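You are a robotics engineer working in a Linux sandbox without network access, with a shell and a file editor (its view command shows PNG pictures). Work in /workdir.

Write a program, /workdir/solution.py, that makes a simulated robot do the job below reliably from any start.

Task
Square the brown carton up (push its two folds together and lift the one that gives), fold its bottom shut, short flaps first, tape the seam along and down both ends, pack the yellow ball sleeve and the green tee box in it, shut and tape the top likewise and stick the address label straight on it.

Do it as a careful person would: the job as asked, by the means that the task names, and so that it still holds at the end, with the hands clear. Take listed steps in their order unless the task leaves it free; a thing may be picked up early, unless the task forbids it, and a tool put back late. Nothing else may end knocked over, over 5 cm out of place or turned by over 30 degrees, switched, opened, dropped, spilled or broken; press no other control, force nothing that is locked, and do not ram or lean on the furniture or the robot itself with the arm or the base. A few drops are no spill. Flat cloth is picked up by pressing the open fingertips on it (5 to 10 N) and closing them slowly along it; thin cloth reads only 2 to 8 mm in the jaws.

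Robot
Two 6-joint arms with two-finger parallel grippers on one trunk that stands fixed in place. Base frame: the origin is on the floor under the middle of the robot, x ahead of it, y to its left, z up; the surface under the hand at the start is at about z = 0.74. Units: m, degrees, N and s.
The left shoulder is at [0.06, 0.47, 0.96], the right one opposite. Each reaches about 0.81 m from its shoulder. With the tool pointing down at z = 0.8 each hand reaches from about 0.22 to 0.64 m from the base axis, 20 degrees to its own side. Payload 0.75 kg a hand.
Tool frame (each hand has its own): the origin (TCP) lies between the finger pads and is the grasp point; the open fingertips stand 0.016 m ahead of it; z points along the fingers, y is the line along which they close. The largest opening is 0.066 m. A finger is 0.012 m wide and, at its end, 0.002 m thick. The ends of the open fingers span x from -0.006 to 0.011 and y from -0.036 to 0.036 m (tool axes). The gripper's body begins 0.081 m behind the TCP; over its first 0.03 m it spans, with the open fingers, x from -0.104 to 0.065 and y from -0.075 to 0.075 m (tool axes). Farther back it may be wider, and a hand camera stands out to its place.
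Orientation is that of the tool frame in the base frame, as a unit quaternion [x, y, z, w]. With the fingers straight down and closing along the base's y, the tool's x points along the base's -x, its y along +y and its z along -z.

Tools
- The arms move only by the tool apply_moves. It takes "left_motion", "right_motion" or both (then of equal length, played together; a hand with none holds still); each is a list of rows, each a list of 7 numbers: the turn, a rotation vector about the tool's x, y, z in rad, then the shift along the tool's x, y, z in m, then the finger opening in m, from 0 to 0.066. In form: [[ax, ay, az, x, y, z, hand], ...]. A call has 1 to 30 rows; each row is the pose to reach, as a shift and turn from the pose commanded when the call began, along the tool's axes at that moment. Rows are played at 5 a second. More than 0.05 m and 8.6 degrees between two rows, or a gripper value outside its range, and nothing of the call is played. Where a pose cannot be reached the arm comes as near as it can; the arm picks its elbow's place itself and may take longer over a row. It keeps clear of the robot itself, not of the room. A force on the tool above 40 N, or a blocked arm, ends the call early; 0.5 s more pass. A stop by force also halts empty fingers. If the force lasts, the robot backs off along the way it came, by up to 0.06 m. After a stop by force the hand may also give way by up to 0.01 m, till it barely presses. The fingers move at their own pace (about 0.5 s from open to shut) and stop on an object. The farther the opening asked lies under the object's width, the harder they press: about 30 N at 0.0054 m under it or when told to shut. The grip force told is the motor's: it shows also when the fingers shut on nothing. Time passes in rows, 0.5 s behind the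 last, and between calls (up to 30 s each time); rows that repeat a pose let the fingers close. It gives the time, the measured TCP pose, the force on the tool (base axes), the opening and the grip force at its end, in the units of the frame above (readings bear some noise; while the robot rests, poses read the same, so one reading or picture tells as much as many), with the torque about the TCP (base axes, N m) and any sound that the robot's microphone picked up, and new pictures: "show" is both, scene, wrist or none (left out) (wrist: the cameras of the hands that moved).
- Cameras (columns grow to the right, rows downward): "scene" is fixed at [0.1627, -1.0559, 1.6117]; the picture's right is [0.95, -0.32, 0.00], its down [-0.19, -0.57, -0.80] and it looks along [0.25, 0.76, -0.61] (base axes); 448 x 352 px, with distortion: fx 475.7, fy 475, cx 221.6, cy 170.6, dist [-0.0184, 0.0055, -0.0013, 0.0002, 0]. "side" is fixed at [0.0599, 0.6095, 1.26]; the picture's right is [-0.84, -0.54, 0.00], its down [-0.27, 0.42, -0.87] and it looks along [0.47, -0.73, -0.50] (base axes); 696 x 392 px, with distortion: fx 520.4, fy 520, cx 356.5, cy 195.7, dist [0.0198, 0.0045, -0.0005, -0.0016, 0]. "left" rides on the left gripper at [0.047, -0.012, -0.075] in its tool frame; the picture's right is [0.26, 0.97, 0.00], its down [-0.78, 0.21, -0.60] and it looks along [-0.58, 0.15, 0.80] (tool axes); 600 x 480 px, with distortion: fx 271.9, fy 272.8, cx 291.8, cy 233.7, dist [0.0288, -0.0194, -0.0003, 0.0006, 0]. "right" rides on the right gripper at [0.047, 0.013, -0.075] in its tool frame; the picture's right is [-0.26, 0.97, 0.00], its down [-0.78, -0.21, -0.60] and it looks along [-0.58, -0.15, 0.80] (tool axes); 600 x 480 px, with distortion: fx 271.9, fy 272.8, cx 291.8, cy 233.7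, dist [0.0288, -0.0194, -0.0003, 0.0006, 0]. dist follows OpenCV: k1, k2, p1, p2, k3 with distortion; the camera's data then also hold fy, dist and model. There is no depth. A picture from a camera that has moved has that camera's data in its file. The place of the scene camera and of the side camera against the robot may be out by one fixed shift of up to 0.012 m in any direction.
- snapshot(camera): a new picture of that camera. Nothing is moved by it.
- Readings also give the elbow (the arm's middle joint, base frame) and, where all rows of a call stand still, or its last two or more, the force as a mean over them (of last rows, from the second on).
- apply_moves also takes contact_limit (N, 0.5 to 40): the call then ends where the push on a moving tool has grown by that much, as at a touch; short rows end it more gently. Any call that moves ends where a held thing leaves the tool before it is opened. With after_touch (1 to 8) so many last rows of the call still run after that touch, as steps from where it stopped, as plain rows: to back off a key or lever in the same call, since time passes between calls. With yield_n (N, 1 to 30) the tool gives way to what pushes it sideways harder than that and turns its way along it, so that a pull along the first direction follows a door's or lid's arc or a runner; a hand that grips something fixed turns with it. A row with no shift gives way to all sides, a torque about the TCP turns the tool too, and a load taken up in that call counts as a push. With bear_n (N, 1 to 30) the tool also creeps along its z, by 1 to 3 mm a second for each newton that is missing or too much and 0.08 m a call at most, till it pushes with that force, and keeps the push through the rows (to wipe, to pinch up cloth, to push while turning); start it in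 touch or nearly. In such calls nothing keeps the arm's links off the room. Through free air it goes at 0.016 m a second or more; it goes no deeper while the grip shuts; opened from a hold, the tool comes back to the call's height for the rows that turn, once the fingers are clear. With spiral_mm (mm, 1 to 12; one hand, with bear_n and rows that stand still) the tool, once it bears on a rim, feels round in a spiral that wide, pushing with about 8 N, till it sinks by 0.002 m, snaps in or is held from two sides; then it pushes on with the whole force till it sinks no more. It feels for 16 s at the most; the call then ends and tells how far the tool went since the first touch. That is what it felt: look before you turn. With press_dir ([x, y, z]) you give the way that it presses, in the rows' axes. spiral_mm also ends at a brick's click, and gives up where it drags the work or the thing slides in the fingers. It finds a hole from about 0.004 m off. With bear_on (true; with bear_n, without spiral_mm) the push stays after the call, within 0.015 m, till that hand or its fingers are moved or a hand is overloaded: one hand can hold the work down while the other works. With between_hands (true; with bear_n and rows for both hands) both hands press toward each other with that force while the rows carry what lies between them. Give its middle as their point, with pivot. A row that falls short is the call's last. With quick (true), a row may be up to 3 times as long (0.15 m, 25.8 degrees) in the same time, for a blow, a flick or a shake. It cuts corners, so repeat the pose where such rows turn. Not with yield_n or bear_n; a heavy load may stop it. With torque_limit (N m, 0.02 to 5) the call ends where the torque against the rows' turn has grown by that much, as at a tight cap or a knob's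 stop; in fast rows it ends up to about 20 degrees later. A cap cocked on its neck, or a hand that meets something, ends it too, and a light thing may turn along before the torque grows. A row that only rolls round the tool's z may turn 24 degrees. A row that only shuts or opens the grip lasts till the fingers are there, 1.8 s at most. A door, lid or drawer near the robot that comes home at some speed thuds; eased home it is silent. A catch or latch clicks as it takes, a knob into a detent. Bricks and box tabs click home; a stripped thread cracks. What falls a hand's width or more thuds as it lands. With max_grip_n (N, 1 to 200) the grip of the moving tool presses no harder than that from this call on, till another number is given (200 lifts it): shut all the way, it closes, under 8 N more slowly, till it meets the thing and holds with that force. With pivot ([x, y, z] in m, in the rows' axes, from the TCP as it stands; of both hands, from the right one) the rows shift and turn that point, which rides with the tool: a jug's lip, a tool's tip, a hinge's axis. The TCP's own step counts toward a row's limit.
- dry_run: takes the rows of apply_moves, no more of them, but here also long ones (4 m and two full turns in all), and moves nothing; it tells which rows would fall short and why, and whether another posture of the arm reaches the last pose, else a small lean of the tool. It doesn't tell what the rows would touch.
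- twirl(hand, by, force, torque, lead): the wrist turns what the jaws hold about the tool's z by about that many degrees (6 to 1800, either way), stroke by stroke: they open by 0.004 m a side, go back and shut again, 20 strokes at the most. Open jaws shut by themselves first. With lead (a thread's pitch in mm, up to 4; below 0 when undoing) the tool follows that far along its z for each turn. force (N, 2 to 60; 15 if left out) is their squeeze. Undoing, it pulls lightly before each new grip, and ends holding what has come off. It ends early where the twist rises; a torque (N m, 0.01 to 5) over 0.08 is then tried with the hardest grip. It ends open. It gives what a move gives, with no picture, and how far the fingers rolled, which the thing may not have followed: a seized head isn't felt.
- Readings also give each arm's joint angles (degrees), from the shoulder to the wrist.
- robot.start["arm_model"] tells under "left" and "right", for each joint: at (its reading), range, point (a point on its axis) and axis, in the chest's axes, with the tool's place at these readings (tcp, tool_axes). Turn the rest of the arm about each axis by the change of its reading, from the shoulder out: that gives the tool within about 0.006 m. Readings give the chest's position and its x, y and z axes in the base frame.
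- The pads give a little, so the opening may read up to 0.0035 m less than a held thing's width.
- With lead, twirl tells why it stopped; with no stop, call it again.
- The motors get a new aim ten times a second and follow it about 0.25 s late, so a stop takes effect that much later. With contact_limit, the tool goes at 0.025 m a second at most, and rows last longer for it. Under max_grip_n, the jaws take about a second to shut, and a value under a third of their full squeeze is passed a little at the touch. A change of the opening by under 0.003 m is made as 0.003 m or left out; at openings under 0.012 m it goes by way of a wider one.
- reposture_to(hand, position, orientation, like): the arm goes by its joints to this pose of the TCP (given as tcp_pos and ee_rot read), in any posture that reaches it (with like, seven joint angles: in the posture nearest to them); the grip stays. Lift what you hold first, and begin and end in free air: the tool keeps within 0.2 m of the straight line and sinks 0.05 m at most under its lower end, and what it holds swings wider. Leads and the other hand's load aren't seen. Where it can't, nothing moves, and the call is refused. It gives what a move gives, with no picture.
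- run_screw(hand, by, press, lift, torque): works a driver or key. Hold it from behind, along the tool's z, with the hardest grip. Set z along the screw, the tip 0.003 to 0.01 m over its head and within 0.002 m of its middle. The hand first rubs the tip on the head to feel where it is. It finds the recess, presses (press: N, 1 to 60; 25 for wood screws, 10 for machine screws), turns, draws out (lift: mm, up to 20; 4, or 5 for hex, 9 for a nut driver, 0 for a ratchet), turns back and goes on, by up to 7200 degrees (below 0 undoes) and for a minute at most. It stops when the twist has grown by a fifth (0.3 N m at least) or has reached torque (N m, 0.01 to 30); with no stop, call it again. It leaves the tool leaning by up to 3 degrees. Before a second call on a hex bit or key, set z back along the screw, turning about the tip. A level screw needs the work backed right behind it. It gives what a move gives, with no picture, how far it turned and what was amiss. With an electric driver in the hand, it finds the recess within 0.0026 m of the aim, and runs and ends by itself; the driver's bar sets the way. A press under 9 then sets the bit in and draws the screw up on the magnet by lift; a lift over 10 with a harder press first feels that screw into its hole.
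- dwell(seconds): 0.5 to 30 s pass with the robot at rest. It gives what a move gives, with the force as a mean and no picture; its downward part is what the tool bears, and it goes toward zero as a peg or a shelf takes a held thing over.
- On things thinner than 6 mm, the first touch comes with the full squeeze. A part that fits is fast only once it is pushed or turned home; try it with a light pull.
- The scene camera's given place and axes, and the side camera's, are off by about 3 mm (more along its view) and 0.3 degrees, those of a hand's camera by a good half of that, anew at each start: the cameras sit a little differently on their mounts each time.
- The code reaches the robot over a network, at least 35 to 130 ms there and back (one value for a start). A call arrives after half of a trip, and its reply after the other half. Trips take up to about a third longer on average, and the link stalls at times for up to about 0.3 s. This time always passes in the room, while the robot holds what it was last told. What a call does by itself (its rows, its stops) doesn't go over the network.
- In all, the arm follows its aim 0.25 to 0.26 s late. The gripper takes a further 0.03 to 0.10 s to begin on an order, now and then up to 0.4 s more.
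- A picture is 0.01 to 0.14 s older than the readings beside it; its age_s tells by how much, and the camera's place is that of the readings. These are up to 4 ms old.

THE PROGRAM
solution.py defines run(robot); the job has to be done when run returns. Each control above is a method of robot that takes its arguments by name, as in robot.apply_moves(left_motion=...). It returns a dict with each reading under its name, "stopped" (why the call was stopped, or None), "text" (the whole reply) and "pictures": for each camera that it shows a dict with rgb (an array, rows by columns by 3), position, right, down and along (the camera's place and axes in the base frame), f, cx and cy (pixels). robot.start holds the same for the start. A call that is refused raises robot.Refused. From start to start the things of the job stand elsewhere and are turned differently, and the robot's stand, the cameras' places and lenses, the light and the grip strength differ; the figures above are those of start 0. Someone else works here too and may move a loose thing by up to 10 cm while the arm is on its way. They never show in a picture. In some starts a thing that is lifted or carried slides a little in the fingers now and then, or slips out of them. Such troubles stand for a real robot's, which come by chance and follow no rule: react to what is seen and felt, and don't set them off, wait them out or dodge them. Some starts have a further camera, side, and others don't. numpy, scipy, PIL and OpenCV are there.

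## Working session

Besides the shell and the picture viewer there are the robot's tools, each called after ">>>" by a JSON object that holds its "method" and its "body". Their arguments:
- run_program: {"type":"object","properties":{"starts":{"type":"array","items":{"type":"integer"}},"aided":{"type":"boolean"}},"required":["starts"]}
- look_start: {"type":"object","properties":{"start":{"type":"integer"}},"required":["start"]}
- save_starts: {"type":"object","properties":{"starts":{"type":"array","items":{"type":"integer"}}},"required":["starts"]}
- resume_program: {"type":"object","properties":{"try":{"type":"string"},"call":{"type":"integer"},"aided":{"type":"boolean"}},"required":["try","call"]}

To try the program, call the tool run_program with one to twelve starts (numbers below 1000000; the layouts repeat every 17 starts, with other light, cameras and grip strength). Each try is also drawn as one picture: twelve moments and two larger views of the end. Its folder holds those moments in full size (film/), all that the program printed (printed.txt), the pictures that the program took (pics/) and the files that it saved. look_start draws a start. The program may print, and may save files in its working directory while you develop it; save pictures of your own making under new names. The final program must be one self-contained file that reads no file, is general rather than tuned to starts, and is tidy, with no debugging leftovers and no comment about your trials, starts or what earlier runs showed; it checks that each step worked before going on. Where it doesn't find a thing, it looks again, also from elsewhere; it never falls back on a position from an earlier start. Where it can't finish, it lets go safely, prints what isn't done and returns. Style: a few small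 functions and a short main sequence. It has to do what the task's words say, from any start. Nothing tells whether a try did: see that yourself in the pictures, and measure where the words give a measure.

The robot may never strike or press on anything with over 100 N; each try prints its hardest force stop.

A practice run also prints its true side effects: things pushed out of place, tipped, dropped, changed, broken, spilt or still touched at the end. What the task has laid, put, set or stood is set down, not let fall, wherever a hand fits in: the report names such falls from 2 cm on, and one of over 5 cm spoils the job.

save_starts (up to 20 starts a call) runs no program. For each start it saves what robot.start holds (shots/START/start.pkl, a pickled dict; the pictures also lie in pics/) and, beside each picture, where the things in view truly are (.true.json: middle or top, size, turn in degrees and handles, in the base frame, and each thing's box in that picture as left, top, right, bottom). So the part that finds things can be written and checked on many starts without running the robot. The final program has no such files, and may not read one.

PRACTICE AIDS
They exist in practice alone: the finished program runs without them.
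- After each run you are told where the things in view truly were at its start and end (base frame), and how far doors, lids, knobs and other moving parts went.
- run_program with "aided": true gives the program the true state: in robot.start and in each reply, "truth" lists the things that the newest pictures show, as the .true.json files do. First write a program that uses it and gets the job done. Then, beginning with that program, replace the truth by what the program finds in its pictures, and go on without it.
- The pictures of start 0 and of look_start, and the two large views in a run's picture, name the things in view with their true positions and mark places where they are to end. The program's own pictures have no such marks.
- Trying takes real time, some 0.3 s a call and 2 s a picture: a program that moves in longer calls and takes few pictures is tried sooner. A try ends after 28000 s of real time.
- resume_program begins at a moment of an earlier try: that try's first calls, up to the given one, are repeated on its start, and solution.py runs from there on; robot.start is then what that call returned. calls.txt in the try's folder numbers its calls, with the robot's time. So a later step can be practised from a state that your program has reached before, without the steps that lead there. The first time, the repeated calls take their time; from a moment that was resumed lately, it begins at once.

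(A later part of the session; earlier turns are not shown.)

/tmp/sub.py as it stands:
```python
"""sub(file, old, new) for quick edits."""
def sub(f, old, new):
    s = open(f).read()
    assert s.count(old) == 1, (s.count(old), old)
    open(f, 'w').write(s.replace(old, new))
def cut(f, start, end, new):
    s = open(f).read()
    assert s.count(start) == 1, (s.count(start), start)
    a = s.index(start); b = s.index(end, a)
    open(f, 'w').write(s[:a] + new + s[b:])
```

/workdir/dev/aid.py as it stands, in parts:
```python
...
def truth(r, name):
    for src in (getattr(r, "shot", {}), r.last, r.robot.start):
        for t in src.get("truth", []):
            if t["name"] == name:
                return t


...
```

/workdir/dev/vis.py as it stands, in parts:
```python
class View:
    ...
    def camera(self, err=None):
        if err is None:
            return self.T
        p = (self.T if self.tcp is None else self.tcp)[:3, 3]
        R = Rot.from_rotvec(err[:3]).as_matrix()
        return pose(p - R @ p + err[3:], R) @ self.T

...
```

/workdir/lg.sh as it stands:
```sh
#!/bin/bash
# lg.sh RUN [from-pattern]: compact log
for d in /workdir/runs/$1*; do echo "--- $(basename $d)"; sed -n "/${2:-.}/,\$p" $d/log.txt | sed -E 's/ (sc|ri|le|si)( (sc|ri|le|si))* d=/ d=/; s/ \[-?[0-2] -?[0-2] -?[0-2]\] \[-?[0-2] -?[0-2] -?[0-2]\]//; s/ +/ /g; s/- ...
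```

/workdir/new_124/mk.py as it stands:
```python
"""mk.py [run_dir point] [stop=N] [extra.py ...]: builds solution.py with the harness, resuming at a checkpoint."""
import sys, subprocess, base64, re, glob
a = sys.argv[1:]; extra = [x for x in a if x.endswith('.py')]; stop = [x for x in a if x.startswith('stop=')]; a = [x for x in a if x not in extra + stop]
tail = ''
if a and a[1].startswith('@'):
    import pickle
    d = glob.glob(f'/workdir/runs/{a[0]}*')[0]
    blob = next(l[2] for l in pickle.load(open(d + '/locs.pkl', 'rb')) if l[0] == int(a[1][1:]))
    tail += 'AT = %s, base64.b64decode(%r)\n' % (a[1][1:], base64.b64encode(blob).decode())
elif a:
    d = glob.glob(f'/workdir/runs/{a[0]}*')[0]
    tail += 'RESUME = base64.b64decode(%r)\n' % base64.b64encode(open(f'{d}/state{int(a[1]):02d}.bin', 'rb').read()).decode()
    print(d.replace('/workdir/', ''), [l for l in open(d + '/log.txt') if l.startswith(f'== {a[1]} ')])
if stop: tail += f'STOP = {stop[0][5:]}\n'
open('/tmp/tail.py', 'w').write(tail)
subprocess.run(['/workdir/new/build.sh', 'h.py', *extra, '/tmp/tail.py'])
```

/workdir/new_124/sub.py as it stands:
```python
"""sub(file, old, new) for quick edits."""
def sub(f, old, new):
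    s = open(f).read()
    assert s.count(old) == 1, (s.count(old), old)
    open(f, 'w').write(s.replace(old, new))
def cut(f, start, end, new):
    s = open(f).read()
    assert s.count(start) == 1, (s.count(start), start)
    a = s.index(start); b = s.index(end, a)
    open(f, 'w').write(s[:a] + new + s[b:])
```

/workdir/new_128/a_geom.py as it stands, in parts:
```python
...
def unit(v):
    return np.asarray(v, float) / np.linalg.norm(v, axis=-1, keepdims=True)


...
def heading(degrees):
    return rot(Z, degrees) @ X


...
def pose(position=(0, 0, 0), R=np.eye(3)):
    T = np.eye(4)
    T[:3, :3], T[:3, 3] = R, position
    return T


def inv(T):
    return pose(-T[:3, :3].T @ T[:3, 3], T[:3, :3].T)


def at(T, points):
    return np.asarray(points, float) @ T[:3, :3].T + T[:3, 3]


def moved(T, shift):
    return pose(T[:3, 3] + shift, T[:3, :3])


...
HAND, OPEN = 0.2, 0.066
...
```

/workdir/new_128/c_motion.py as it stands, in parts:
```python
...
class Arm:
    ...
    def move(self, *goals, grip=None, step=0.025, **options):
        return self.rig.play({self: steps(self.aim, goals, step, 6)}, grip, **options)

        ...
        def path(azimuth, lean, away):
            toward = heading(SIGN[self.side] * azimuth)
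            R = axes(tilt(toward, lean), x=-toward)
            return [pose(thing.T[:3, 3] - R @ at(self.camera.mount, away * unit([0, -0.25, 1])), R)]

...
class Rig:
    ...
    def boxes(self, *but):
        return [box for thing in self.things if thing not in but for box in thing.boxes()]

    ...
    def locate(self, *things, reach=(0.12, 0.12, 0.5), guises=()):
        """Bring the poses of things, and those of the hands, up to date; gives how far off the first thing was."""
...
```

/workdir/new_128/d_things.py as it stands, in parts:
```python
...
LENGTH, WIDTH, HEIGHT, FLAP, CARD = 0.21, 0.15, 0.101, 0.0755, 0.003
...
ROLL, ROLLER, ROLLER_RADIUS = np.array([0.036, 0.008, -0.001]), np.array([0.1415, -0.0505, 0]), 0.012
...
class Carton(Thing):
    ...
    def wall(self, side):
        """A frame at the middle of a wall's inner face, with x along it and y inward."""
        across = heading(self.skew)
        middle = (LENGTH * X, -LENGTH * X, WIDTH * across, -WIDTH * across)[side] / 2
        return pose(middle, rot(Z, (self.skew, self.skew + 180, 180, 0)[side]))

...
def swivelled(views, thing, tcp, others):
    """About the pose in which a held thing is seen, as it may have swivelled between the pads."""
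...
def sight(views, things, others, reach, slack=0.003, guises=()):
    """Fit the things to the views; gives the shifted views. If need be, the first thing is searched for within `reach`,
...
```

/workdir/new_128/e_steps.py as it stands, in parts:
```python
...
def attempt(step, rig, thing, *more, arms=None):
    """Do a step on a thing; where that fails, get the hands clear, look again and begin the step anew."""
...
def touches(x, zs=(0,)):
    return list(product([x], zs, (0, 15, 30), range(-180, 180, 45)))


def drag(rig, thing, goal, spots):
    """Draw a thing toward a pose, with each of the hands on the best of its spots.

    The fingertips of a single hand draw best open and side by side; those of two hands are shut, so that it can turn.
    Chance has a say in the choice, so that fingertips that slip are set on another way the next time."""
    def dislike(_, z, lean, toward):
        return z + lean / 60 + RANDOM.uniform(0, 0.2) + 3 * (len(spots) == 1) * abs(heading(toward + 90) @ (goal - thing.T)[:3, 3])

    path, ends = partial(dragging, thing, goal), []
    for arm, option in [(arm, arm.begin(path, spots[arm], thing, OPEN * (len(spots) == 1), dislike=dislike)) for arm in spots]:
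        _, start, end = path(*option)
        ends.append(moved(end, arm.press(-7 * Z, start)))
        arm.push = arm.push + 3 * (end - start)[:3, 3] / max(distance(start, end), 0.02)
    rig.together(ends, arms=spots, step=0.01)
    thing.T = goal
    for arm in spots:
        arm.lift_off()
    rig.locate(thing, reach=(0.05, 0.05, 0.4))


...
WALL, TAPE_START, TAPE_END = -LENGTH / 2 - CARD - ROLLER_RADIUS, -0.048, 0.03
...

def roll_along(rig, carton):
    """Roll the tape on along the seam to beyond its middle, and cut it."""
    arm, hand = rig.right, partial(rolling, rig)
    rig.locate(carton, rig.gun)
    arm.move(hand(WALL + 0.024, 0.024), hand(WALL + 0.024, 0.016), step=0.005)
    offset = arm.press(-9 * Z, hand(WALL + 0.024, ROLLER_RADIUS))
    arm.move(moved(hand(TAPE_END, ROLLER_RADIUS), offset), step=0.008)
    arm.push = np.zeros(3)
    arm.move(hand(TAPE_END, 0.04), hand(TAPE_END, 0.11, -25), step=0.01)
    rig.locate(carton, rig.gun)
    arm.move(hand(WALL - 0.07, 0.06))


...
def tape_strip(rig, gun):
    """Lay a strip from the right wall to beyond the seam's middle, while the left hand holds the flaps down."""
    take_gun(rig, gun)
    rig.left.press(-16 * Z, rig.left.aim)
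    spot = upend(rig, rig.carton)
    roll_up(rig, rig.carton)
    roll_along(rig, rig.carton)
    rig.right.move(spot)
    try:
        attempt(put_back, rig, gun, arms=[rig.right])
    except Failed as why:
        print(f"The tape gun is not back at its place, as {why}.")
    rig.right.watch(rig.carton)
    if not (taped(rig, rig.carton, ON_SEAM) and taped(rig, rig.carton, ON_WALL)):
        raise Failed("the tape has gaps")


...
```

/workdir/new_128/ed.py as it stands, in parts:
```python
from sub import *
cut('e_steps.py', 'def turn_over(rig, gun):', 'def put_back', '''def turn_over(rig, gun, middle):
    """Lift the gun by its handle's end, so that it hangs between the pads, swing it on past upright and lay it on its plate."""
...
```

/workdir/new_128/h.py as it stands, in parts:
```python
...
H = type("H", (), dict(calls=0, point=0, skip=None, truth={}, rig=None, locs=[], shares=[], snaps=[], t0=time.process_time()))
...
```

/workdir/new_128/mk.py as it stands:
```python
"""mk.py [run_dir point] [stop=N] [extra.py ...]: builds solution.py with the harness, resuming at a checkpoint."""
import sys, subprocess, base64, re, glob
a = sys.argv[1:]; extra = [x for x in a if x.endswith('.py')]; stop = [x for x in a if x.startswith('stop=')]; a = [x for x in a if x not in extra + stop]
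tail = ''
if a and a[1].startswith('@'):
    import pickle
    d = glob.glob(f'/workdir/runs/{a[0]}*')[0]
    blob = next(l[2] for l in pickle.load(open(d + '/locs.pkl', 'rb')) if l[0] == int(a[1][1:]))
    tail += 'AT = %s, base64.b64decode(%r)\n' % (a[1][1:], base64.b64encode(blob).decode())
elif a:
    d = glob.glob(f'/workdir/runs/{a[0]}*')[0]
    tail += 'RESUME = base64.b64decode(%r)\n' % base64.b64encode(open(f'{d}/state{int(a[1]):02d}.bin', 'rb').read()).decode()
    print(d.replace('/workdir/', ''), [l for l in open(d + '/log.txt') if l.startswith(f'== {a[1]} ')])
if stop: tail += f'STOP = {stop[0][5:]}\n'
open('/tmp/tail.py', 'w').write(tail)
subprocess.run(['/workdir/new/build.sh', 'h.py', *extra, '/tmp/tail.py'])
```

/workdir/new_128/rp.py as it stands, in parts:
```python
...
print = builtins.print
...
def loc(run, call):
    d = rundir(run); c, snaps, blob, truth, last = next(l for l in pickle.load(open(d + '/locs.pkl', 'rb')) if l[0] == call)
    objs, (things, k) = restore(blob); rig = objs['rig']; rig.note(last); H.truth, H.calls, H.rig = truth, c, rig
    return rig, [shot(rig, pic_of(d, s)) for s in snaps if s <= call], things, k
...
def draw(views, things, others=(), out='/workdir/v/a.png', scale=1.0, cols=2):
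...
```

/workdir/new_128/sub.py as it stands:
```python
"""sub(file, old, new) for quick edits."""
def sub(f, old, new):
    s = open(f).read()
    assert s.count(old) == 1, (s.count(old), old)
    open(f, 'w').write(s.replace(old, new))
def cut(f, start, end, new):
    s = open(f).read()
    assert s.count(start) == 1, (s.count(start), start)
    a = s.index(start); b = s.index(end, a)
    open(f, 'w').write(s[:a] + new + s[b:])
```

View /workdir/v/a.png

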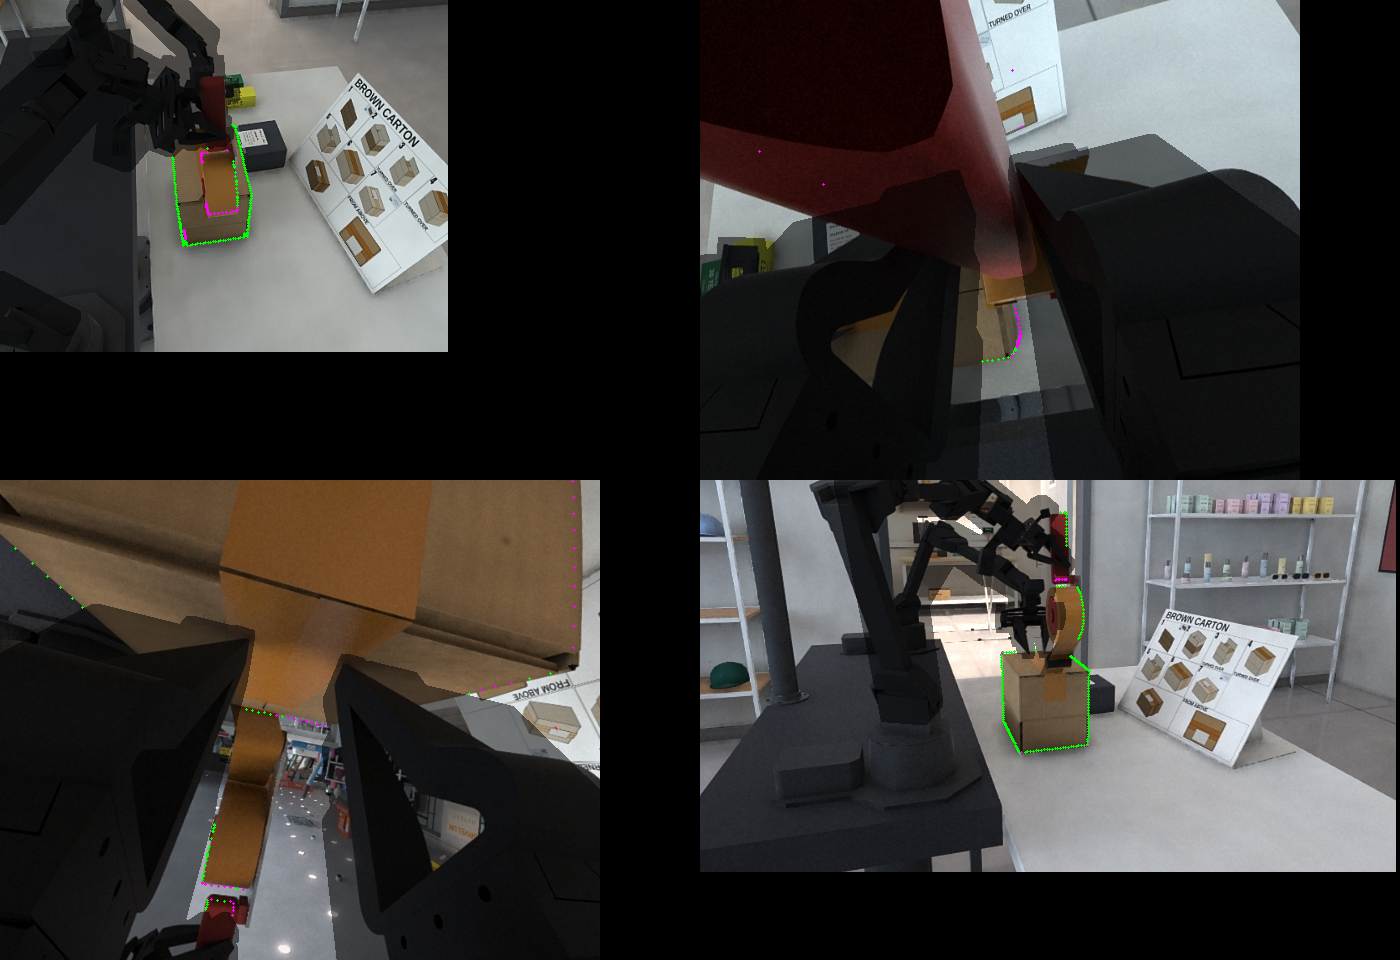

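```bash
cd /workdir/new; grep -n "^HELD\|^SLIDING\|^RUST\|^RED\|^BROWN\|^RACKING" *.py; cat > /tmp/gs.py <<'EOF'
exec(open('/workdir/new/rp.py').read())
import re, sys
def err(rig):
    g, c = H.truth["red tape gun"], rig.carton
    w = H.truth["brown carton"]
    if g['call'] < H.calls-5 or w['call'] < H.calls-5: return None
    off = min([at(c.T @ c.wall(s), [0, -CARD / 2, 0]) - w["centre"] for s in (2, 3)], key=np.linalg.norm)
    Ct = moved(c.T, -off)
    d = unit(np.array(g["centre"]) - g["handles"][0]); G = rig.gun.T
    e = G[:3, :3] @ heading(10.4); ax = np.cross(e, d)
    Gt = pose(g["centre"], Rotation.from_rotvec(ax).as_matrix() @ G[:3, :3])
    rel, est = inv(Ct) @ Gt, inv(c.T) @ G
    return np.array([*(1000*(at(rel, ROLLER) - at(est, ROLLER))), np.degrees(est[0,0]-rel[0,0]), np.degrees(rel[1, 0]-est[1, 0])])
def looks(pattern, runs):
    for d in sorted(sum([glob.glob(f'/workdir/runs/{r}_start*') for r in runs], [])):
        k=0
        for l in open(d+'/log.txt'):
            if 'roll_up' in l: k=0
            m = re.match(r'\s+#(\d+) see tape_strip/(roll_\w+)', l)
            if m:
                k+=1
                if k in pattern: yield os.path.basename(d), int(m[1]), k
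f=lambda e: ' '.join('%3.0f'%x for x in e)
EOF
cat > /tmp/t.py <<'EOF'
exec(open('/tmp/gs.py').read())
for run, call, k in looks((2,), (sys.argv[1],)):
    rig, views, things, _ = loc(run, call)
    a = err(rig)
    if a is None: continue
    arm=rig.right
    arm.held.T = swivelled(views, arm.held, arm.tcp, rig.boxes(arm.held))
    sight(views, things, rig.boxes(*things), (0.12,0.12,0.5))
    print(run, call, k, ' '.join(v.camera.name[:2] for v in views).ljust(12), f(a), '|', f(err(rig)))
EOF
(python3 /tmp/t.py 124 > /tmp/o1 & python3 /tmp/t.py 128 > /tmp/o2; wait); cat /tmp/o1 /tmp/o2
```

```text
d_things.py:5:BROWN = Colour((0.21, 0.3, -0.55), (0.11, 0.16, 0.8), (1, 1, 0))
d_things.py:8:RUST = Colour((0.7, 0.4, -0.8), (0.55, 0.8, 1), (0.5, 0.2, 0))
d_things.py:9:RED = Colour((1.1, 0.15, -0.9), (0.5, 0.4, 1), (1, 0, 0))
d_things.py:19:SLIDING = np.r_[0.02, 0.02, 0, 0, 0, 0.2, np.zeros(5)]
d_things.py:20:RACKING = SLIDING + np.r_[np.zeros(6), 8, np.zeros(4)]
d_things.py:22:HELD = np.r_[[0.005] * 3, [0.06] * 3, np.zeros(5)]
124_start102 872 2 sc ri le si    3  -6  -2  -1  -1 |   6  -8  -1  -1  -2
124_start102 1023 2 sc ri le si    5  -2  -3  -0  -1 |   7  -5  -1  -1  -2
124_start102 1357 2 sc ri le si    0  -3  -2   0  -1 |   6  -7   2  -2  -2
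124_start102 1512 2 sc ri le si   -0  -3  -1  -0  -1 |   5  -3   2  -2  -1
124_start103 442 2 sc ri le      -2  -3  -1   1  -0 |  -0  -3  -0  -0  -0
124_start103 589 2 sc ri le si   -0  -1  -1  -0  -0 |   1  -3  -0  -0  -1
124_start103 897 2 sc ri le       4  -5  -2  -0  -2 |   2   4  -3   1   2
124_start103 1034 2 sc ri le      -1  -4  -1   0  -1 |   2  -2   0  -0  -0
124_start104 584 2 sc le si       4  -4  -1  -1  -2 |   6  -3  -0  -1  -1
124_start106 853 2 sc ri le si   -6  -6  -4   2  -2 |   0  -4  -1   0  -2
124_start106 1006 2 sc le si      -2  -4  -1   1  -1 |   2  -3  -0   0  -1
124_start106 1325 2 sc ri le si   -5  -3  -2   2  -1 |  -3  -1   1   0  -0
124_start106 1478 2 sc ri le si   -3  -2  -1   1  -0 |  -1   1   0   1   0
124_start107 693 2 sc ri le si   -0  -1  -0   0  -0 |   8  -6   0   0  -2
124_start108 620 2 sc ri le si    3  -6  -1  -1  -1 |   3  -3   2  -1  -1
124_start108 775 2 sc ri le si    3  -0  -0  -1  -0 |   3   5   2  -1   1
124_start117 867 2 sc ri le si    3  -6  -5  -0  -2 |   9  -5  -2  -1  -1
124_start117 934 2 sc ri le si    1  -7  -5   0  -2 |   9  -5  -0  -2  -1
124_start117 1089 2 sc ri le si    0  -8  -5   1  -2 |   4  -3  -3   1  -1
124_start117 1413 2 sc ri le si   -1   5  -6   1   2 |  -1   4  -3   1   2
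124_start117 1571 2 sc ri le si    4  -5  -4  -1  -1 |   6  14  -3  -1   6
124_start118 497 2 sc ri le si   -2  -1  -2  -0   0 |   4  -2  -0  -1   0
124_start118 648 2 sc le si      -1  -2  -3   2  -0 |   3  -2  -2   1  -0
124_start118 966 2 sc ri le si    1  -5  -2   0  -1 |   1  -3  -0  -1  -0
124_start118 1117 2 sc le si       3  -2  -2  -0  -0 |   5  -1  -0  -1   0
128_start104 465 2 sc ri le si    7   5   5  -1   1 |   8  -2   1  -2  -1
128_start104 621 2 sc ri le si    4  -3  -1  -0  -2 |   4   0   0  -0  -0
128_start104 977 2 sc le si       1  -1  -2   0  -1 |   3 -16  -2   0  -5
128_start104 1034 2 sc ri le si    3  -8  -1  -0  -3 |   5  -6  -0  -1  -1
128_start104 1622 2 sc ri le si    3 -11  -2   0  -3 |   4  -6  -1   0  -2
128_start107 584 2 sc ri le si    2  -6   1  -1  -2 |   8  -3   2  -1  -1
128_start107 744 2 sc ri le si    3  -2  -1   0  -1 |   6   8  -1   1   3
128_start107 801 2 sc ri le si    5  -3   0   0  -1 |   6   9  -0   0   4
128_start107 883 2 sc ri le si    5  -3  -0  -0  -1 |   6   8  -1   0   3
128_start107 941 2 sc ri le si    4  -2  -1  -0  -1 |   3   9  -2   1   3
128_start107 998 2 sc ri le si    3  -2  -1   0  -1 |   1   7  -1   1   2
128_start107 1055 2 sc ri le si    6  -2  -1  -0  -1 |   5   7  -1   1   2
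128_start107 1112 2 sc ri le si    4  -1  -0  -1  -0 |   5   9  -0  -0   3
128_start108 606 2 sc ri le si   -0  -2   0  -1  -0 |   2  -2   2  -1  -0
128_start108 814 2 sc ri le si    1  -4  -2   0  -1 |   5  -7   1  -1  -3
128_start108 1198 2 sc ri le si    2  -1   1  -0  -0 |   1  -2   2  -0  -0
128_start108 1352 2 sc ri le si    8  -3   3  -2  -1 |   8  -4   4  -2  -1
128_start109 428 2 sc ri le si   -3  -6  -2   1  -1 |   1  -4   0   0  -1
128_start109 585 2 sc le si       0  -2  -1   0  -1 |   0   7  -0   1   2
128_start109 645 2 sc ri le si    3  -4  -0  -1  -1 |   7   8   2  -2   2
128_start109 957 2 sc ri le si    4  -3   3  -1  -1 |   1   5   2  -1   1
128_start109 1112 2 sc ri le si   -0  -3   1  -0  -1 |   2  -2   2  -1  -1
128_start110 448 2 sc ri le si    5  -1   1  -1  -1 |   4  -3   3  -0  -1
128_start110 607 2 sc ri le si    8  -3   1  -1  -1 |   6  -3   3  -1  -1
128_start110 962 2 sc ri le si    2  -5  -1   0  -1 |   2  -3   1   1  -0
128_start110 1119 2 sc ri le si    1  -8  -1   1  -3 |   3  -1   1   1  -0
128_start111 487 2 sc ri le si    1  -5  -1  -1  -2 |   6  -3   2  -2  -1
128_start111 643 2 sc ri le si   -2   5  -1   2   0 |   3   0   2   1  -1
128_start111 1016 2 sc ri le si    1  -6   0   0  -3 |   6  -4   3  -1  -2
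128_start111 1172 2 sc ri le si    2  -4  -1  -1  -2 |   5   6   2  -1   1
128_start112 434 2 sc ri le si   -4  -4  -1   1  -2 |   2  -2   1  -0  -0
128_start112 587 2 sc ri le si    3  -3   1  -2  -2 |   8  -4   3  -4  -2
128_start112 902 2 sc ri le si   -2  -4  -0   0  -1 |   0  -0   1  -0  -0
128_start112 1054 2 sc le si      -2  -5   0  -0  -2 |   1  -1   2  -1  -0
128_start113 432 2 sc ri le si    0  -4  -3  -0  -2 |   4  -5  -1  -0  -1
128_start113 585 2 sc ri le si    2  -2  -3  -1  -1 |   7 -11   1  -3  -5
128_start113 905 2 sc ri le si    5  -2  -2  -1  -1 |   7  -1  -0  -1  -0
128_start113 1062 2 sc ri le si    2  -4  -2  -0  -2 |   4  -7  -0  -0  -3
```

```bash
cd /workdir/new; cat > /tmp/t.py <<'EOF'
exec(open('/tmp/gs.py').read())
for kk in (3,1):
  A,B=[],[]
  for run, call, k in looks((kk,), (sys.argv[1],)):
    rig, views, things, _ = loc(run, call)
    a = err(rig)
    if a is None: continue
    arm=rig.right
    arm.held.T = swivelled(views, arm.held, arm.tcp, rig.boxes(arm.held))
    try: sight(views, things, rig.boxes(*things), (0.12,0.12,0.5))
    except Failed: print('lost')
    b=err(rig); A.append(a); B.append(b)
    if max(np.abs(a[:3]).max(), np.abs(b[:3]).max())>(10 if kk==3 else 16) or np.abs(b[:3]).max()>9: print(run, call, k, ' '.join(v.camera.name[:2] for v in views).ljust(12), f(a), '|', f(b))
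  print('mean',f(np.mean(A,0)),'|',f(np.mean(B,0)),'sd',f(np.std(A,0)),'|',f(np.std(B,0)))
EOF
(python3 /tmp/t.py 124 > /tmp/o1 & python3 /tmp/t.py 128 > /tmp/o2; wait); cat /tmp/o1 /tmp/o2
```

```text
124_start104 593 3 sc ri le si    7  -1   2  -1   0 |  10 -15   4  -3  -6
124_start117 875 3 sc le si      11   2   3  -2   1 |   8  -1   2  -1   1
124_start117 942 3 sc le si      14  -0   7  -4   0 |  11  -3   7  -3   0
mean   6  -0   2  -1   0 |   5  -2   3  -1  -0 sd   4   2   3   1   1 |   3   3   2   1   1
124_start103 889 1 sc le          0 -23   1   0  -4 |   5 -10   0  -0  -3
124_start104 576 1 sc le si       1 -16   5   0  -2 |   7  -7   2  -1  -2
124_start106 844 1 sc le si      -5 -22   4   1  -3 |  -2  -5  -1   1  -1
124_start108 611 1 sc le si      -4 -28   6   0  -5 |   5 -13   3  -1  -3
124_start117 1561 1 sc le si      -0  -8   3   0  -1 |   6  -9   1  -1  -3
124_start118 488 1 sc ri le si    2 -17   5  -0  -2 |   0  -5   1  -0  -1
mean   1  -9   4   0  -1 |   4  -4   1  -0  -1 sd   3   8   2   0   2 |   3   3   1   1   1
128_start104 985 3 sc le si       6 -16   2  -0  -5 |   4   7   2  -1   3
128_start104 1630 3 sc le si      11  -1   5  -2  -0 |   8  -2   5  -2  -0
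128_start107 593 3 sc le si      10   0   6  -1   0 |   7 -12   5  -2  -3
128_start107 752 3 sc le si       6  13   1   1   4 |  11  -4   2  -1  -1
128_start107 809 3 sc le si       5  14   2   1   5 |   7   7   0   1   2
128_start107 891 3 sc le si       7   9   2   0   3 |  10  -1   1  -0  -0
128_start107 949 3 sc le si       5  12  -0   1   4 |   8  -1  -1   0  -0
128_start107 1006 3 sc le si       3  11  -1   1   3 |   7   0  -1   1   0
128_start107 1120 3 sc le si       6  11   2   0   4 |   8   0   1  -0   0
128_start109 437 3 sc le si       4  -1   0  -1   0 |   2  26  -1  -1   9
128_start109 593 3 sc le si       1  10  -1   1   2 |  -2  34  -9   2  11
128_start109 654 3 sc le si       8   8   4  -3   2 |   8  31   2  -2  10
128_start109 966 3 sc le si      -0   6   1  -0   1 |  -1  33  -1   0  11
128_start109 1121 3 sc le si       5   1   4  -1  -0 |   6  26   2  -2   8
128_start110 616 3 sc le si       4   1   2  -0  -0 |   6 -13   5  -1  -3
128_start113 594 3 sc le si       9  -7   7  -4  -4 |  10  -3  10  -4  -2
mean   6   2   3  -1   0 |   5   3   3  -1   1 sd   3   6   2   1   2 |   3  11   3   1   4
128_start104 456 1 sc le si       3  -1  14  -0   2 |  10   3   8  -2   2
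128_start104 969 1 sc le si       1 -20   5   0  -4 |   7  -3   2  -1  -1
128_start104 1025 1 sc le si      -0 -13   7   0  -2 |   6 -11   2  -1  -3
128_start107 932 1 sc le si       4  -8   4   0  -2 |  10  -2   3  -1  -1
128_start107 989 1 sc le si       6 -14   5  -1  -3 |  10  -3   4  -2  -1
128_start107 1103 1 sc le si       3 -11   5   0  -2 |   9  -3   4  -2  -1
128_start110 438 1 sc le si       1 -20   1   0  -3 |   2  -5   4  -0  -1
128_start110 1110 1 sc le si       6 -12   3   0  -3 |   4 -11   3   0  -4
128_start111 634 1 sc le si       2  -9   3   1  -3 |   1   9   1   1   2
128_start112 425 1 sc le si       2 -18   2   1  -3 |   0  -4   0   0  -1
128_start112 578 1 sc ri le si    6  -7   3   0  -3 |   9  -6   4  -4  -3
128_start112 893 1 sc le si       2 -21   7  -0  -4 |   4  -4   3  -1  -2
mean   3 -10   5   0  -2 |   5  -4   3  -1  -1 sd   3   6   2   0   1 |   3   3   2   1   1
```

```bash
cd /workdir/new; cat > /tmp/e.py <<'EOF'
import sys; sys.path.insert(0,'/workdir/new')
from sub import *
sub('e_steps.py','''def roll_along(rig, carton):
    """Roll the tape on along the seam to beyond its middle, and cut it."""
    arm, hand = rig.right, partial(rolling, rig)
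    rig.locate(carton, rig.gun)
''','''def roll_along(rig):
    """Roll the tape on along the seam to beyond its middle, and cut it."""
    arm, hand = rig.right, partial(rolling, rig)
''')
sub('e_steps.py','''step=0.01)
    rig.locate(carton, rig.gun)
    arm.move(hand(WALL - 0.07, 0.06))''','''step=0.01)
    arm.move(hand(WALL - 0.07, 0.06))''')
sub('e_steps.py','    roll_along(rig, rig.carton)\n','    roll_along(rig)\n')
EOF
python3 /tmp/e.py; sed -n '1,/^def at_low_fold/p' e_steps.py; sed -n '/^def on_handle/,/^def take_gun/p' e_steps.py
```

```text
# ---------------------------------------------------------------- setting down, and trying again

def from_above(*path):
    return [moved(path[0], 0.06 * Z), *path]


def put_down(arm, place):
    """Set down what the hand holds, and let go."""
    hand = place @ pose(inv(arm.in_hand)[:3, 3], arm.taken.T)
    hanging = TABLE - corners(carried(hand @ arm.in_hand, arm.held.parts()))[:, 2].min()
    arm.begin(lambda: [moved(hand, max(0.11, hanging + 0.04) * Z), hand], margin=0.004)
    arm.move(moved(hand, 0.012 * Z), step=0.012)
    arm.leave(place)
    arm.move(moved(hand, 0.002 * Z), step=0.003)
    arm.jaws(min(arm.width + 0.025, OPEN))
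    arm.shift(0.07 * Z, step=0.015)


def withdraw(arm):
    """Put back what the hand holds, and get it clear of whatever it touches."""
    arm.push = np.zeros(3)
    for _ in range(3):
        with suppress(Failed):
            return put_down(arm, arm.origin) if arm.held else arm.let_go(np.clip(arm.width + 0.015 * (not arm.grip), 0.035, OPEN))


def seek(rig, thing, arms):
    """Look for a thing with these hands, if need be from other sides and all over the table."""
    def look(around, reach):
        for arm in arms:
            arm.watch(thing, around)
        return rig.locate(thing, reach=(reach, reach, thing.tumble), guises=thing.guises())

    last = thing.T
    spots = sorted(grid((0.35, 0.55), np.arange(-0.65, 0.4, 0.25), last[2, 3]), key=lambda spot: distance(pose(spot), last))
    for thing.T, *how in [(last, 80, 0.15), (last, 40, 0.3), (last, 110, 0.4)] + [(pose(spot, last[:3, :3]), 40, 0.21) for spot in spots]:
        with suppress(Failed):
            if look(*how) > 0.12:
                look(60, 0.1)
            return
    thing.T = last
    raise Failed(f"the {thing.name} is lost")


def strayed(rig, *things):
    """How far the first thing is from where it was thought to be, as far as the cameras show it from where they are."""
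    try:
        return rig.locate(*things)
    except Failed:
        return 0.0


def attempt(step, rig, thing, *more, arms=None):
    """Do a step on a thing; where that fails, get the hands clear, look again and begin the step anew."""
    for _ in range(6):
        try:
            return step(rig, thing, *more)
        except Failed as why:
            print(f"Beginning a step anew, as {why}.")
        for arm in arms or rig.arms:
            withdraw(arm)
            if arm.held:
                raise Failed(f"the {arm.held.name} cannot be put down")
        seek(rig, thing, arms or rig.arms)
        for arm in arms or rig.arms:
            arm.watch(rig.carton)
    return step(rig, thing, *more)


def dragging(thing, goal, x, z, lean, toward):
    """The path of a hand whose fingertips press on a thing's top, over the spot x, z, and draw it to a pose."""
    T = tool(np.r_[at(thing.T, [x, 0, z])[:2], corners(thing.looks())[:, 2].max()], tilt(heading(toward), lean), x=-heading(toward))
    return from_above(T, goal @ inv(thing.T) @ T)


def touches(x, zs=(0,)):
    return list(product([x], zs, (0, 15, 30), range(-180, 180, 45)))


def drag(rig, thing, goal, spots):
    """Draw a thing toward a pose, with each of the hands on the best of its spots.

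    The fingertips of a single hand draw best open and side by side; those of two hands are shut, so that it can turn.
    Chance has a say in the choice, so that fingertips that slip are set on another way the next time."""
    def dislike(_, z, lean, toward):
        return z + lean / 60 + RANDOM.uniform(0, 0.2) + 3 * (len(spots) == 1) * abs(heading(toward + 90) @ (goal - thing.T)[:3, 3])

    path, ends = partial(dragging, thing, goal), []
    for arm, option in [(arm, arm.begin(path, spots[arm], thing, OPEN * (len(spots) == 1), dislike=dislike)) for arm in spots]:
        _, start, end = path(*option)
        ends.append(moved(end, arm.press(-7 * Z, start)))
        arm.push = arm.push + 3 * (end - start)[:3, 3] / max(distance(start, end), 0.02)
    rig.together(ends, arms=spots, step=0.01)
    thing.T = goal
    for arm in spots:
        arm.lift_off()
    rig.locate(thing, reach=(0.05, 0.05, 0.4))


def brushing(rig, start, end):
    """A cost for how close the carton comes to other things on its way between two poses."""
    way = [box for s in np.linspace(0.2, 1, 5) for box in rig.carton.placed(blend(start, end, s)).boxes()]
    return lacking(gap(way, rig.furniture[1:] + rig.boxes(rig.carton)), 0.025)


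def next_stop(rig, start, goal):
    """Where to draw the carton next on its way to a pose, round what is in the way."""
    direct = blend(start, goal, 0.1 / max(distance(start, goal), 0.1))
    stops = [pose(start[:3, 3] + rot(Z, a) @ (direct - start)[:3, 3], direct[:3, :3]) for a in range(-60, 61, 15)]
    return min(stops, key=lambda stop: distance(stop, goal) / 0.05 + max(brushing(rig, start, stop), brushing(rig, goal, goal)))


def slide(rig, carton, goal, hand):
    """Bring the carton to a pose. One hand only draws it along; it takes both to turn it, as it lies flat."""
    def over_table(x):
        return touches(x, [z for z in (-0.03, 0.03, 0.08) if min(at(T, [x, 0, z])[0] for T in (carton.T, stop)) > rig.near_edge + 0.015])

    goal = carton.placed(goal).T
    for _ in range(8):
        stop = next_stop(rig, carton.T, goal)
        ends = {arm: over_table(-0.14 * SIGN[arm.side]) for arm in rig.arms}
        if carton.skew < 10 and angle(carton.T, goal) > 6 and all(
                arm.choose(partial(dragging, carton, stop), ends[arm], carton)[0] < 1 for arm in ends):
            drag(rig, carton, stop, ends)
        elif distance(carton.T, goal) > 0.015:
            hand.other.watch(carton)
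            stop = next_stop(rig, carton.T, pose(goal[:3, 3], carton.T[:3, :3]))
            drag(rig, carton, stop, {hand: touches(0)})
        else:
            return
    raise Failed("the carton does not slide into place")


# ---------------------------------------------------------------- squaring the carton

def fold(skew):
    """Where the fold that gives is, in the frame of the wall that lies on the table."""
    return LENGTH / 2 * X + WIDTH * heading(skew)


def on_lying(carton, tip, lean, x, sway=0.0):
    """A tool pose given in the frame of the wall that lies on the table: x toward the fold that gives, y up."""
    return carton.T @ carton.wall(2) @ pose(tip, rot(Y, sway)) @ tool(np.zeros(3), rot(Z, lean) @ -Y, x=x)


def at_low_fold(carton, off, along, sway, k):
def on_handle(lean):
    """The tool's pose in the gun's frame, with the jaws over the front of the handle."""
    return pose([-0.055, -0.018, -0.003], axes(tilt(X, lean), y=Y))


TIPPED = inv(moved(on_handle(38), [-0.006, 0, -0.002]))
HANDLE_MIDDLE, HANDLE_END = np.array([-0.075, -0.018, 0]), np.array([-0.13, -0.018, 0])
FROM_ABOVE = list(product(range(-45, 46, 15), (1, -1)))


def over_handle(T, spot, lean, k):
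    """The tool's pose with the jaws over a spot of the gun's handle, whichever way up the gun lies at T."""
    level = min(T[:3, 1], T[:3, 2], key=lambda axis: abs(axis[2]))
    return pose(at(T, spot), rot(level, lean) @ axes(-Z, y=k * level))


def lead(rig, gun, *goals):
    """Take the lying gun by its handle and lead it, without lifting it, to the first of these poses that it can get to."""
    def path(lean, k, rank):
        held = inv(gun.T) @ over_handle(gun.T, HANDLE_MIDDLE, lean, k)
        return from_above(gun.T @ held, *[moved(gun.placed(T).T, 0.002 * Z) @ held for T in steps(gun.T, [goals[rank]], 0.05, 12)])

    *grip, rank = rig.right.begin(path, [(*grip, rank) for grip in FROM_ABOVE for rank in range(len(goals))], gun, 0.055,
                                  margin=0.004, dislike=lambda lean, k, rank: abs(lean) / 100 + 2 * rank)
    _, taken, *rest = path(*grip, rank)
    rig.right.grasp(taken, 200, 0.012, 0.04)
    rig.right.move(*rest, step=0.008)
    gun.become(gun.placed(goals[rank]))
    rig.right.let_go(0.055)


def turn_over(rig, gun, middle):
    """Lift the gun by its handle's end, so that it hangs between the pads, swing it on past upright and lay it on its plate."""
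    arm = rig.right

    def lifting(lean, k, nearer):
        T = over_handle(gun.T, HANDLE_END, lean, k)
        return from_above(moved(T, 0.006 * Z), moved(T, 0.3 * Z + nearer * unit((SHOULDER["right"] - T[:3, 3]) * [1, 1, 0])))

    def lowering(lean, place):
        arc = (0.06, 0.3, 60), (0.17, 0.3, 0), (0.17, 0.24, 0), (0.1, 0.23, 0), (0.04, 0.2, 0), (0, 0.16, 0), (0, 0.004, 0)
        return [moved(over_handle(place, HANDLE_END + ahead * X, lean + back, k), up * Z) for ahead, up, back in arc]

    lean, k, nearer = arm.begin(lifting, [(*grip, nearer) for grip in FROM_ABOVE for nearer in (0, 0.08, 0.16)], gun, 0.045)
    _, taken, hanging = lifting(lean, k, nearer)
    arm.grasp(taken, 200, 0.012, 0.026)
    arm.take(gun)
    arm.move(hanging, step=0.012)
    arm.in_hand = pose(R=hanging[:3, :3].T @ axes(np.cross(gun.T[:3, 1], Z), x=-Z)) @ pose(-HANDLE_END)
    lean, place = arm.begin(lowering, product((-50, -35, -20), [gun.placed(pose(middle, rot(Z, a)), floor=TABLE).T for a in (0, -30, 30)]))
    arm.leave(place)
    arm.move(*lowering(lean, place), step=0.01)
    arm.let_go(0.045)


def cornered(rig, gun, spot):
    """Whether the hand has no room over this spot of the gun's handle."""
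    return rig.right.choose(lambda *grip: from_above(over_handle(gun.T, spot, *grip)), FROM_ABOVE, gun, margin=0.004)[0] > 2


def put_back(rig, gun):
    """Get the gun to lie at its place, also if it has fallen on its back or on an edge."""
    if rig.right.held:
        put_down(rig.right, rig.gun_place)
    middle = [rig.near_edge + 0.2, -0.48, TABLE]
    for _ in range(8):
        if distance(gun.T, rig.gun_place) < 0.03 and angle(gun.T, rig.gun_place) < 12:
            return
        spot = HANDLE_MIDDLE if gun.T[2, 2] > -0.5 else HANDLE_END
        if cornered(rig, gun, spot):
            drag(rig, gun, moved(gun.T, 0.06 * unit((middle - at(gun.T, spot)) * [1, 1, 0])), {rig.right: touches(ROLL[0])})
        elif gun.T[2, 2] > 0.5:
            lead(rig, gun, rig.gun_place, blend(gun.T, rig.gun_place, 0.5), pose(middle, gun.T[:3, :3]))
        elif gun.T[2, 2] > -0.5:
            rolled = swung(gun.T, rot(np.cross(gun.T[:3, 2], Z), 48))
            lead(rig, gun, rolled, *[pose(middle, rot(Z, a) @ gun.T[:3, :3]) for a in (-bearing(gun.T[:, 0]) / 2, 0)])
        else:
            turn_over(rig, gun, middle)
        seek(rig, gun, [rig.right])
    raise Failed("the gun does not get back to its place")


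def take_gun(rig, gun):
```

```bash
cd /workdir; W=170 ./lg.sh 128_start104 '== 29' | head -42; cat > /tmp/t.py <<'EOF'
exec(open('/workdir/new/rp.py').read())
rig, views, things, k = loc('128_start104', 1140)
rig2, views2, things, k = loc('128_start104', 1129)
print(rig.near_edge, things[0].T)
draw(views+views2, things, scale=0.8, cols=3)
EOF
python3 /tmp/t.py
```

```text
--- 128_start104
== 29 put_back tape gun #1047 t=1436 cpu=186
 #1048 STOP put_down/travel stopped in row 15 (right hand): the held thing left the tool; the commanded pose is now the measured one
 r put_back/put_down cost 0.57 () [-20 1 135 49 17 -70]
Beginning a step anew, as a move ended early (stopped in row 15 (right hand): the held thing left the tool; the commanded pose is now the measured one).
 #1055 see tape_strip/look tape gun 0.0 0.55 0.65 0.46 1.0 d=431 [653 -371] 144 err [-10 -2 -2] 1 tilt 90
 #1060 see tape_strip/look tape gun 0.83 0.83 0.4 0.36 0.83 0.4 0.12 0.83 0.83 d=3 [655 -372] 144 err [-8 -3 -2] 1 tilt 90
 #1067 see put_back/drag tape gun 0.75 0.74 d=3 [656 -370] 144 err [-7 -1 -2] 1 tilt 90
 r put_back/drag cost 0.38 (0.036 0 15 0) [13 37 63 -4 64 14]
 #1070 press r put_back/drag [0 0 -3] [-1. 0. 9.]
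 #1076 see put_back/drag tape gun 0.24 0.69 0.68 0.68 d=83 [653 -362] 153 err [-8 -1 -2] -1 tilt 90
 #1082 see put_back/look tape gun 0.77 0.77 0.44 0.19 0.77 0.0 0.12 0.77 0.77 d=5 [653 -363] 155 err [-8 -2 -2] 1 tilt 90
 #1088 see put_back/drag tape gun 0.67 0.67 0.67 0.67 d=4 [653 -362] 153 err [-8 -1 -2] -1 tilt 90
 r put_back/drag cost 0.22 (0.036 0 0 0) [12 53 32 0 93 12]
 #1091 press r put_back/drag [0 0 -2] [ 0. 1. 12.]
 #1097 see put_back/drag tape gun 0.62 0.61 0.61 0.61 d=83 [651 -361] 165 err [-10 0 -2] -1 tilt 90
 #1103 see put_back/look tape gun 0.73 0.0 0.3 0.3 0.0 0.0 0.0 0.07 0.0 d=5 [654 -363] 166 err [-7 -2 -2] 0 tilt 90
 #1108 see put_back/drag tape gun 0.58 0.0 0.0 0.0 d=1 [653 -362] 166 err [-8 -1 -2] 0 tilt 90
 r put_back/drag cost 0.26 (0.036 0 0 45) [ 12 52 34 0 92 -34]
 #1111 press r put_back/drag [0 0 -7] [ 2. 0. 16.]
 #1118 see put_back/drag tape gun 0.16 0.7 0.7 0.63 d=69 [647 -365] 158 err [-7 -3 -2] 1 tilt 90
 #1123 see put_back/look tape gun 0.78 0.78 0.0 0.2 0.78 0.0 0.16 0.78 0.78 d=1 [646 -365] 158 err [-8 -3 -2] 1 tilt 90
 #1129 see put_back/drag tape gun 0.66 0.66 0.66 0.66 d=3 [645 -364] 157 err [-9 -2 -2] 0 tilt 90
 r put_back/drag cost 0.12 (0.036 0 0 0) [12 49 39 0 90 12]
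 #1134 press r put_back/drag [0 0 21] [-3. 0. -2.]
 #1140 see put_back/drag tape gun 0.71 0.71 d=58 [643 -363] 158 err [-11 -1 -2] 1 tilt 90
 #1146 see put_back/look tape gun 0.79 0.0 0.44 0.27 0.0 0.0 0.16 0.79 0.79 d=3 [646 -364] 158 err [-8 -2 -2] 1 tilt 90
 #1152 see put_back/drag tape gun 0.68 0.68 0.68 0.68 d=4 [645 -363] 157 err [-9 -1 -2] 0 tilt 90
 r put_back/drag cost 0.13 (0.036 0 0 0) [12 49 40 0 89 12]
 #1157 press r put_back/drag [0 0 24] [-3. -1. -3.]
 #1164 see put_back/drag tape gun 0.71 0.7 d=58 [642 -363] 158 err [-11 -1 -2] 1 tilt 90
 #1170 see put_back/look tape gun 0.79 0.0 0.0 0.2 0.0 0.21 0.24 0.79 0.79 d=3 [645 -364] 158 err [-8 -2 -2] 1 tilt 90
 #1176 see put_back/drag tape gun 0.69 0.68 0.7 0.68 d=4 [645 -364] 157 err [-8 -2 -2] 0 tilt 90
 r put_back/drag cost 0.17 (0.036 0 0 0) [12 49 40 0 89 12]
 #1182 press r put_back/drag [0 0 26] [-4. -1. -3.]
 #1189 see put_back/drag tape gun 0.69 0.7 0.69 0.71 d=58 [642 -363] 158 err [-11 0 -2] 1 tilt 90
 #1195 see put_back/look tape gun 0.78 0.78 0.46 0.2 0.78 0.0 0.16 0.79 0.78 d=4 [645 -365] 158 err [-8 -2 -2] 1 tilt 90
 #1201 see put_back/drag tape gun 0.66 0.66 0.66 0.66 d=3 [645 -364] 157 err [-8 -1 -2] 0 tilt 90
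 r put_back/drag cost 0.16 (0.036 0 0 0) [12 49 40 0 89 12]
 #1207 press r put_back/drag [0 0 23] [-3. -1. -1.]
 #1214 see put_back/drag tape gun 0.31 0.72 0.73 d=62 [645 -364] 157 err [-8 -1 -2] 0 tilt 90
 #1220 see put_back/look tape gun 0.77 0.78 0.45 0.23 0.78 0.0 0.17 0.78 0.78 d=3 [644 -365] 157 err [-9 -2 -2] 0 tilt 90
0.2940000000000001 [[-0.86422112 -0.33174341 -0.37824354  0.64616167]
 [ 0.35312076  0.13555036 -0.92570612 -0.36452718]
 [ 0.35836795 -0.93358043  0.          0.78729089]
 [ 0.          0.          0.          1.        ]]
```

View /workdir/v/a.png

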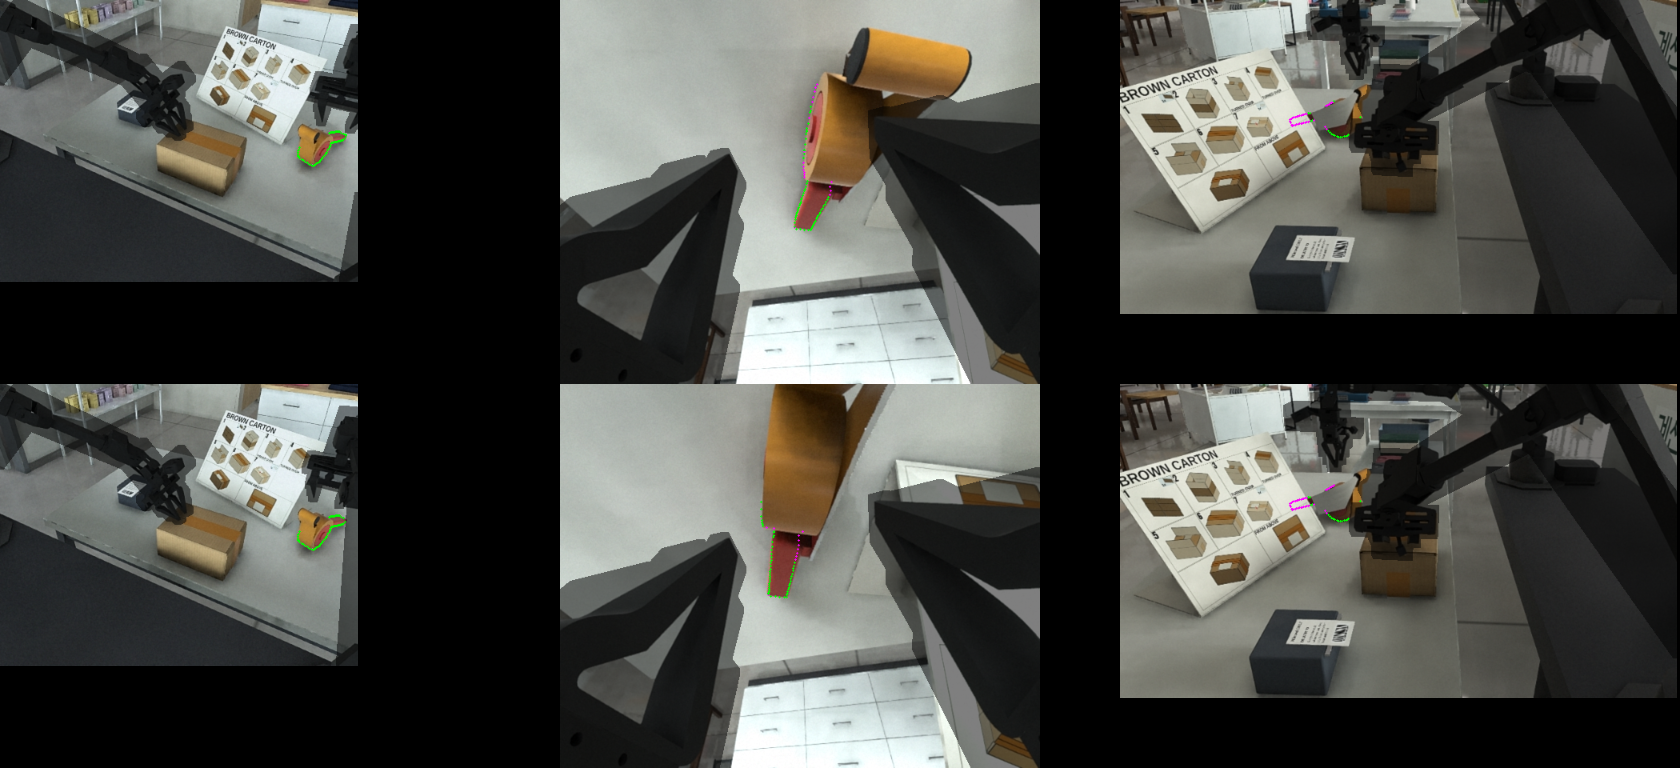

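```bash
cd /workdir/new; cat > /tmp/e.py <<'EOF'
import sys; sys.path.insert(0,'/workdir/new')
from sub import *
sub('e_steps.py','def drag(rig, thing, goal, spots):','def drag(rig, thing, goal, spots, width):')
sub('e_steps.py','draw best open and side by side','draw best apart and side by side')
sub('e_steps.py','3 * (len(spots) == 1) * abs(','3 * (width > 0) * abs(')
sub('e_steps.py','thing, OPEN * (len(spots) == 1), dislike','thing, width, dislike')
sub('e_steps.py','drag(rig, carton, stop, ends)','drag(rig, carton, stop, ends, 0)')
sub('e_steps.py','{hand: touches(0)})','{hand: touches(0)}, OPEN)')
sub('e_steps.py','{rig.right: touches(ROLL[0])})','{rig.right: touches(ROLL[0])}, 0.02)')
EOF
python3 /tmp/e.py; grep -n "drag(" e_steps.py; cat > x1.py <<'EOF'


def job(rig):
    rig.locate(rig.gun)
    attempt(put_back, rig, rig.gun, arms=[rig.right])
    print("OK")
EOF
python3 mk.py 128_start104 @1060 x1.py
```

```text
82:def drag(rig, thing, goal, spots, width):
126:            drag(rig, carton, stop, ends, 0)
130:            drag(rig, carton, stop, {hand: touches(0)}, OPEN)
537:            drag(rig, gun, moved(gun.T, 0.06 * unit((middle - at(gun.T, spot)) * [1, 1, 0])), {rig.right: touches(ROLL[0])}, 0.02)
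```

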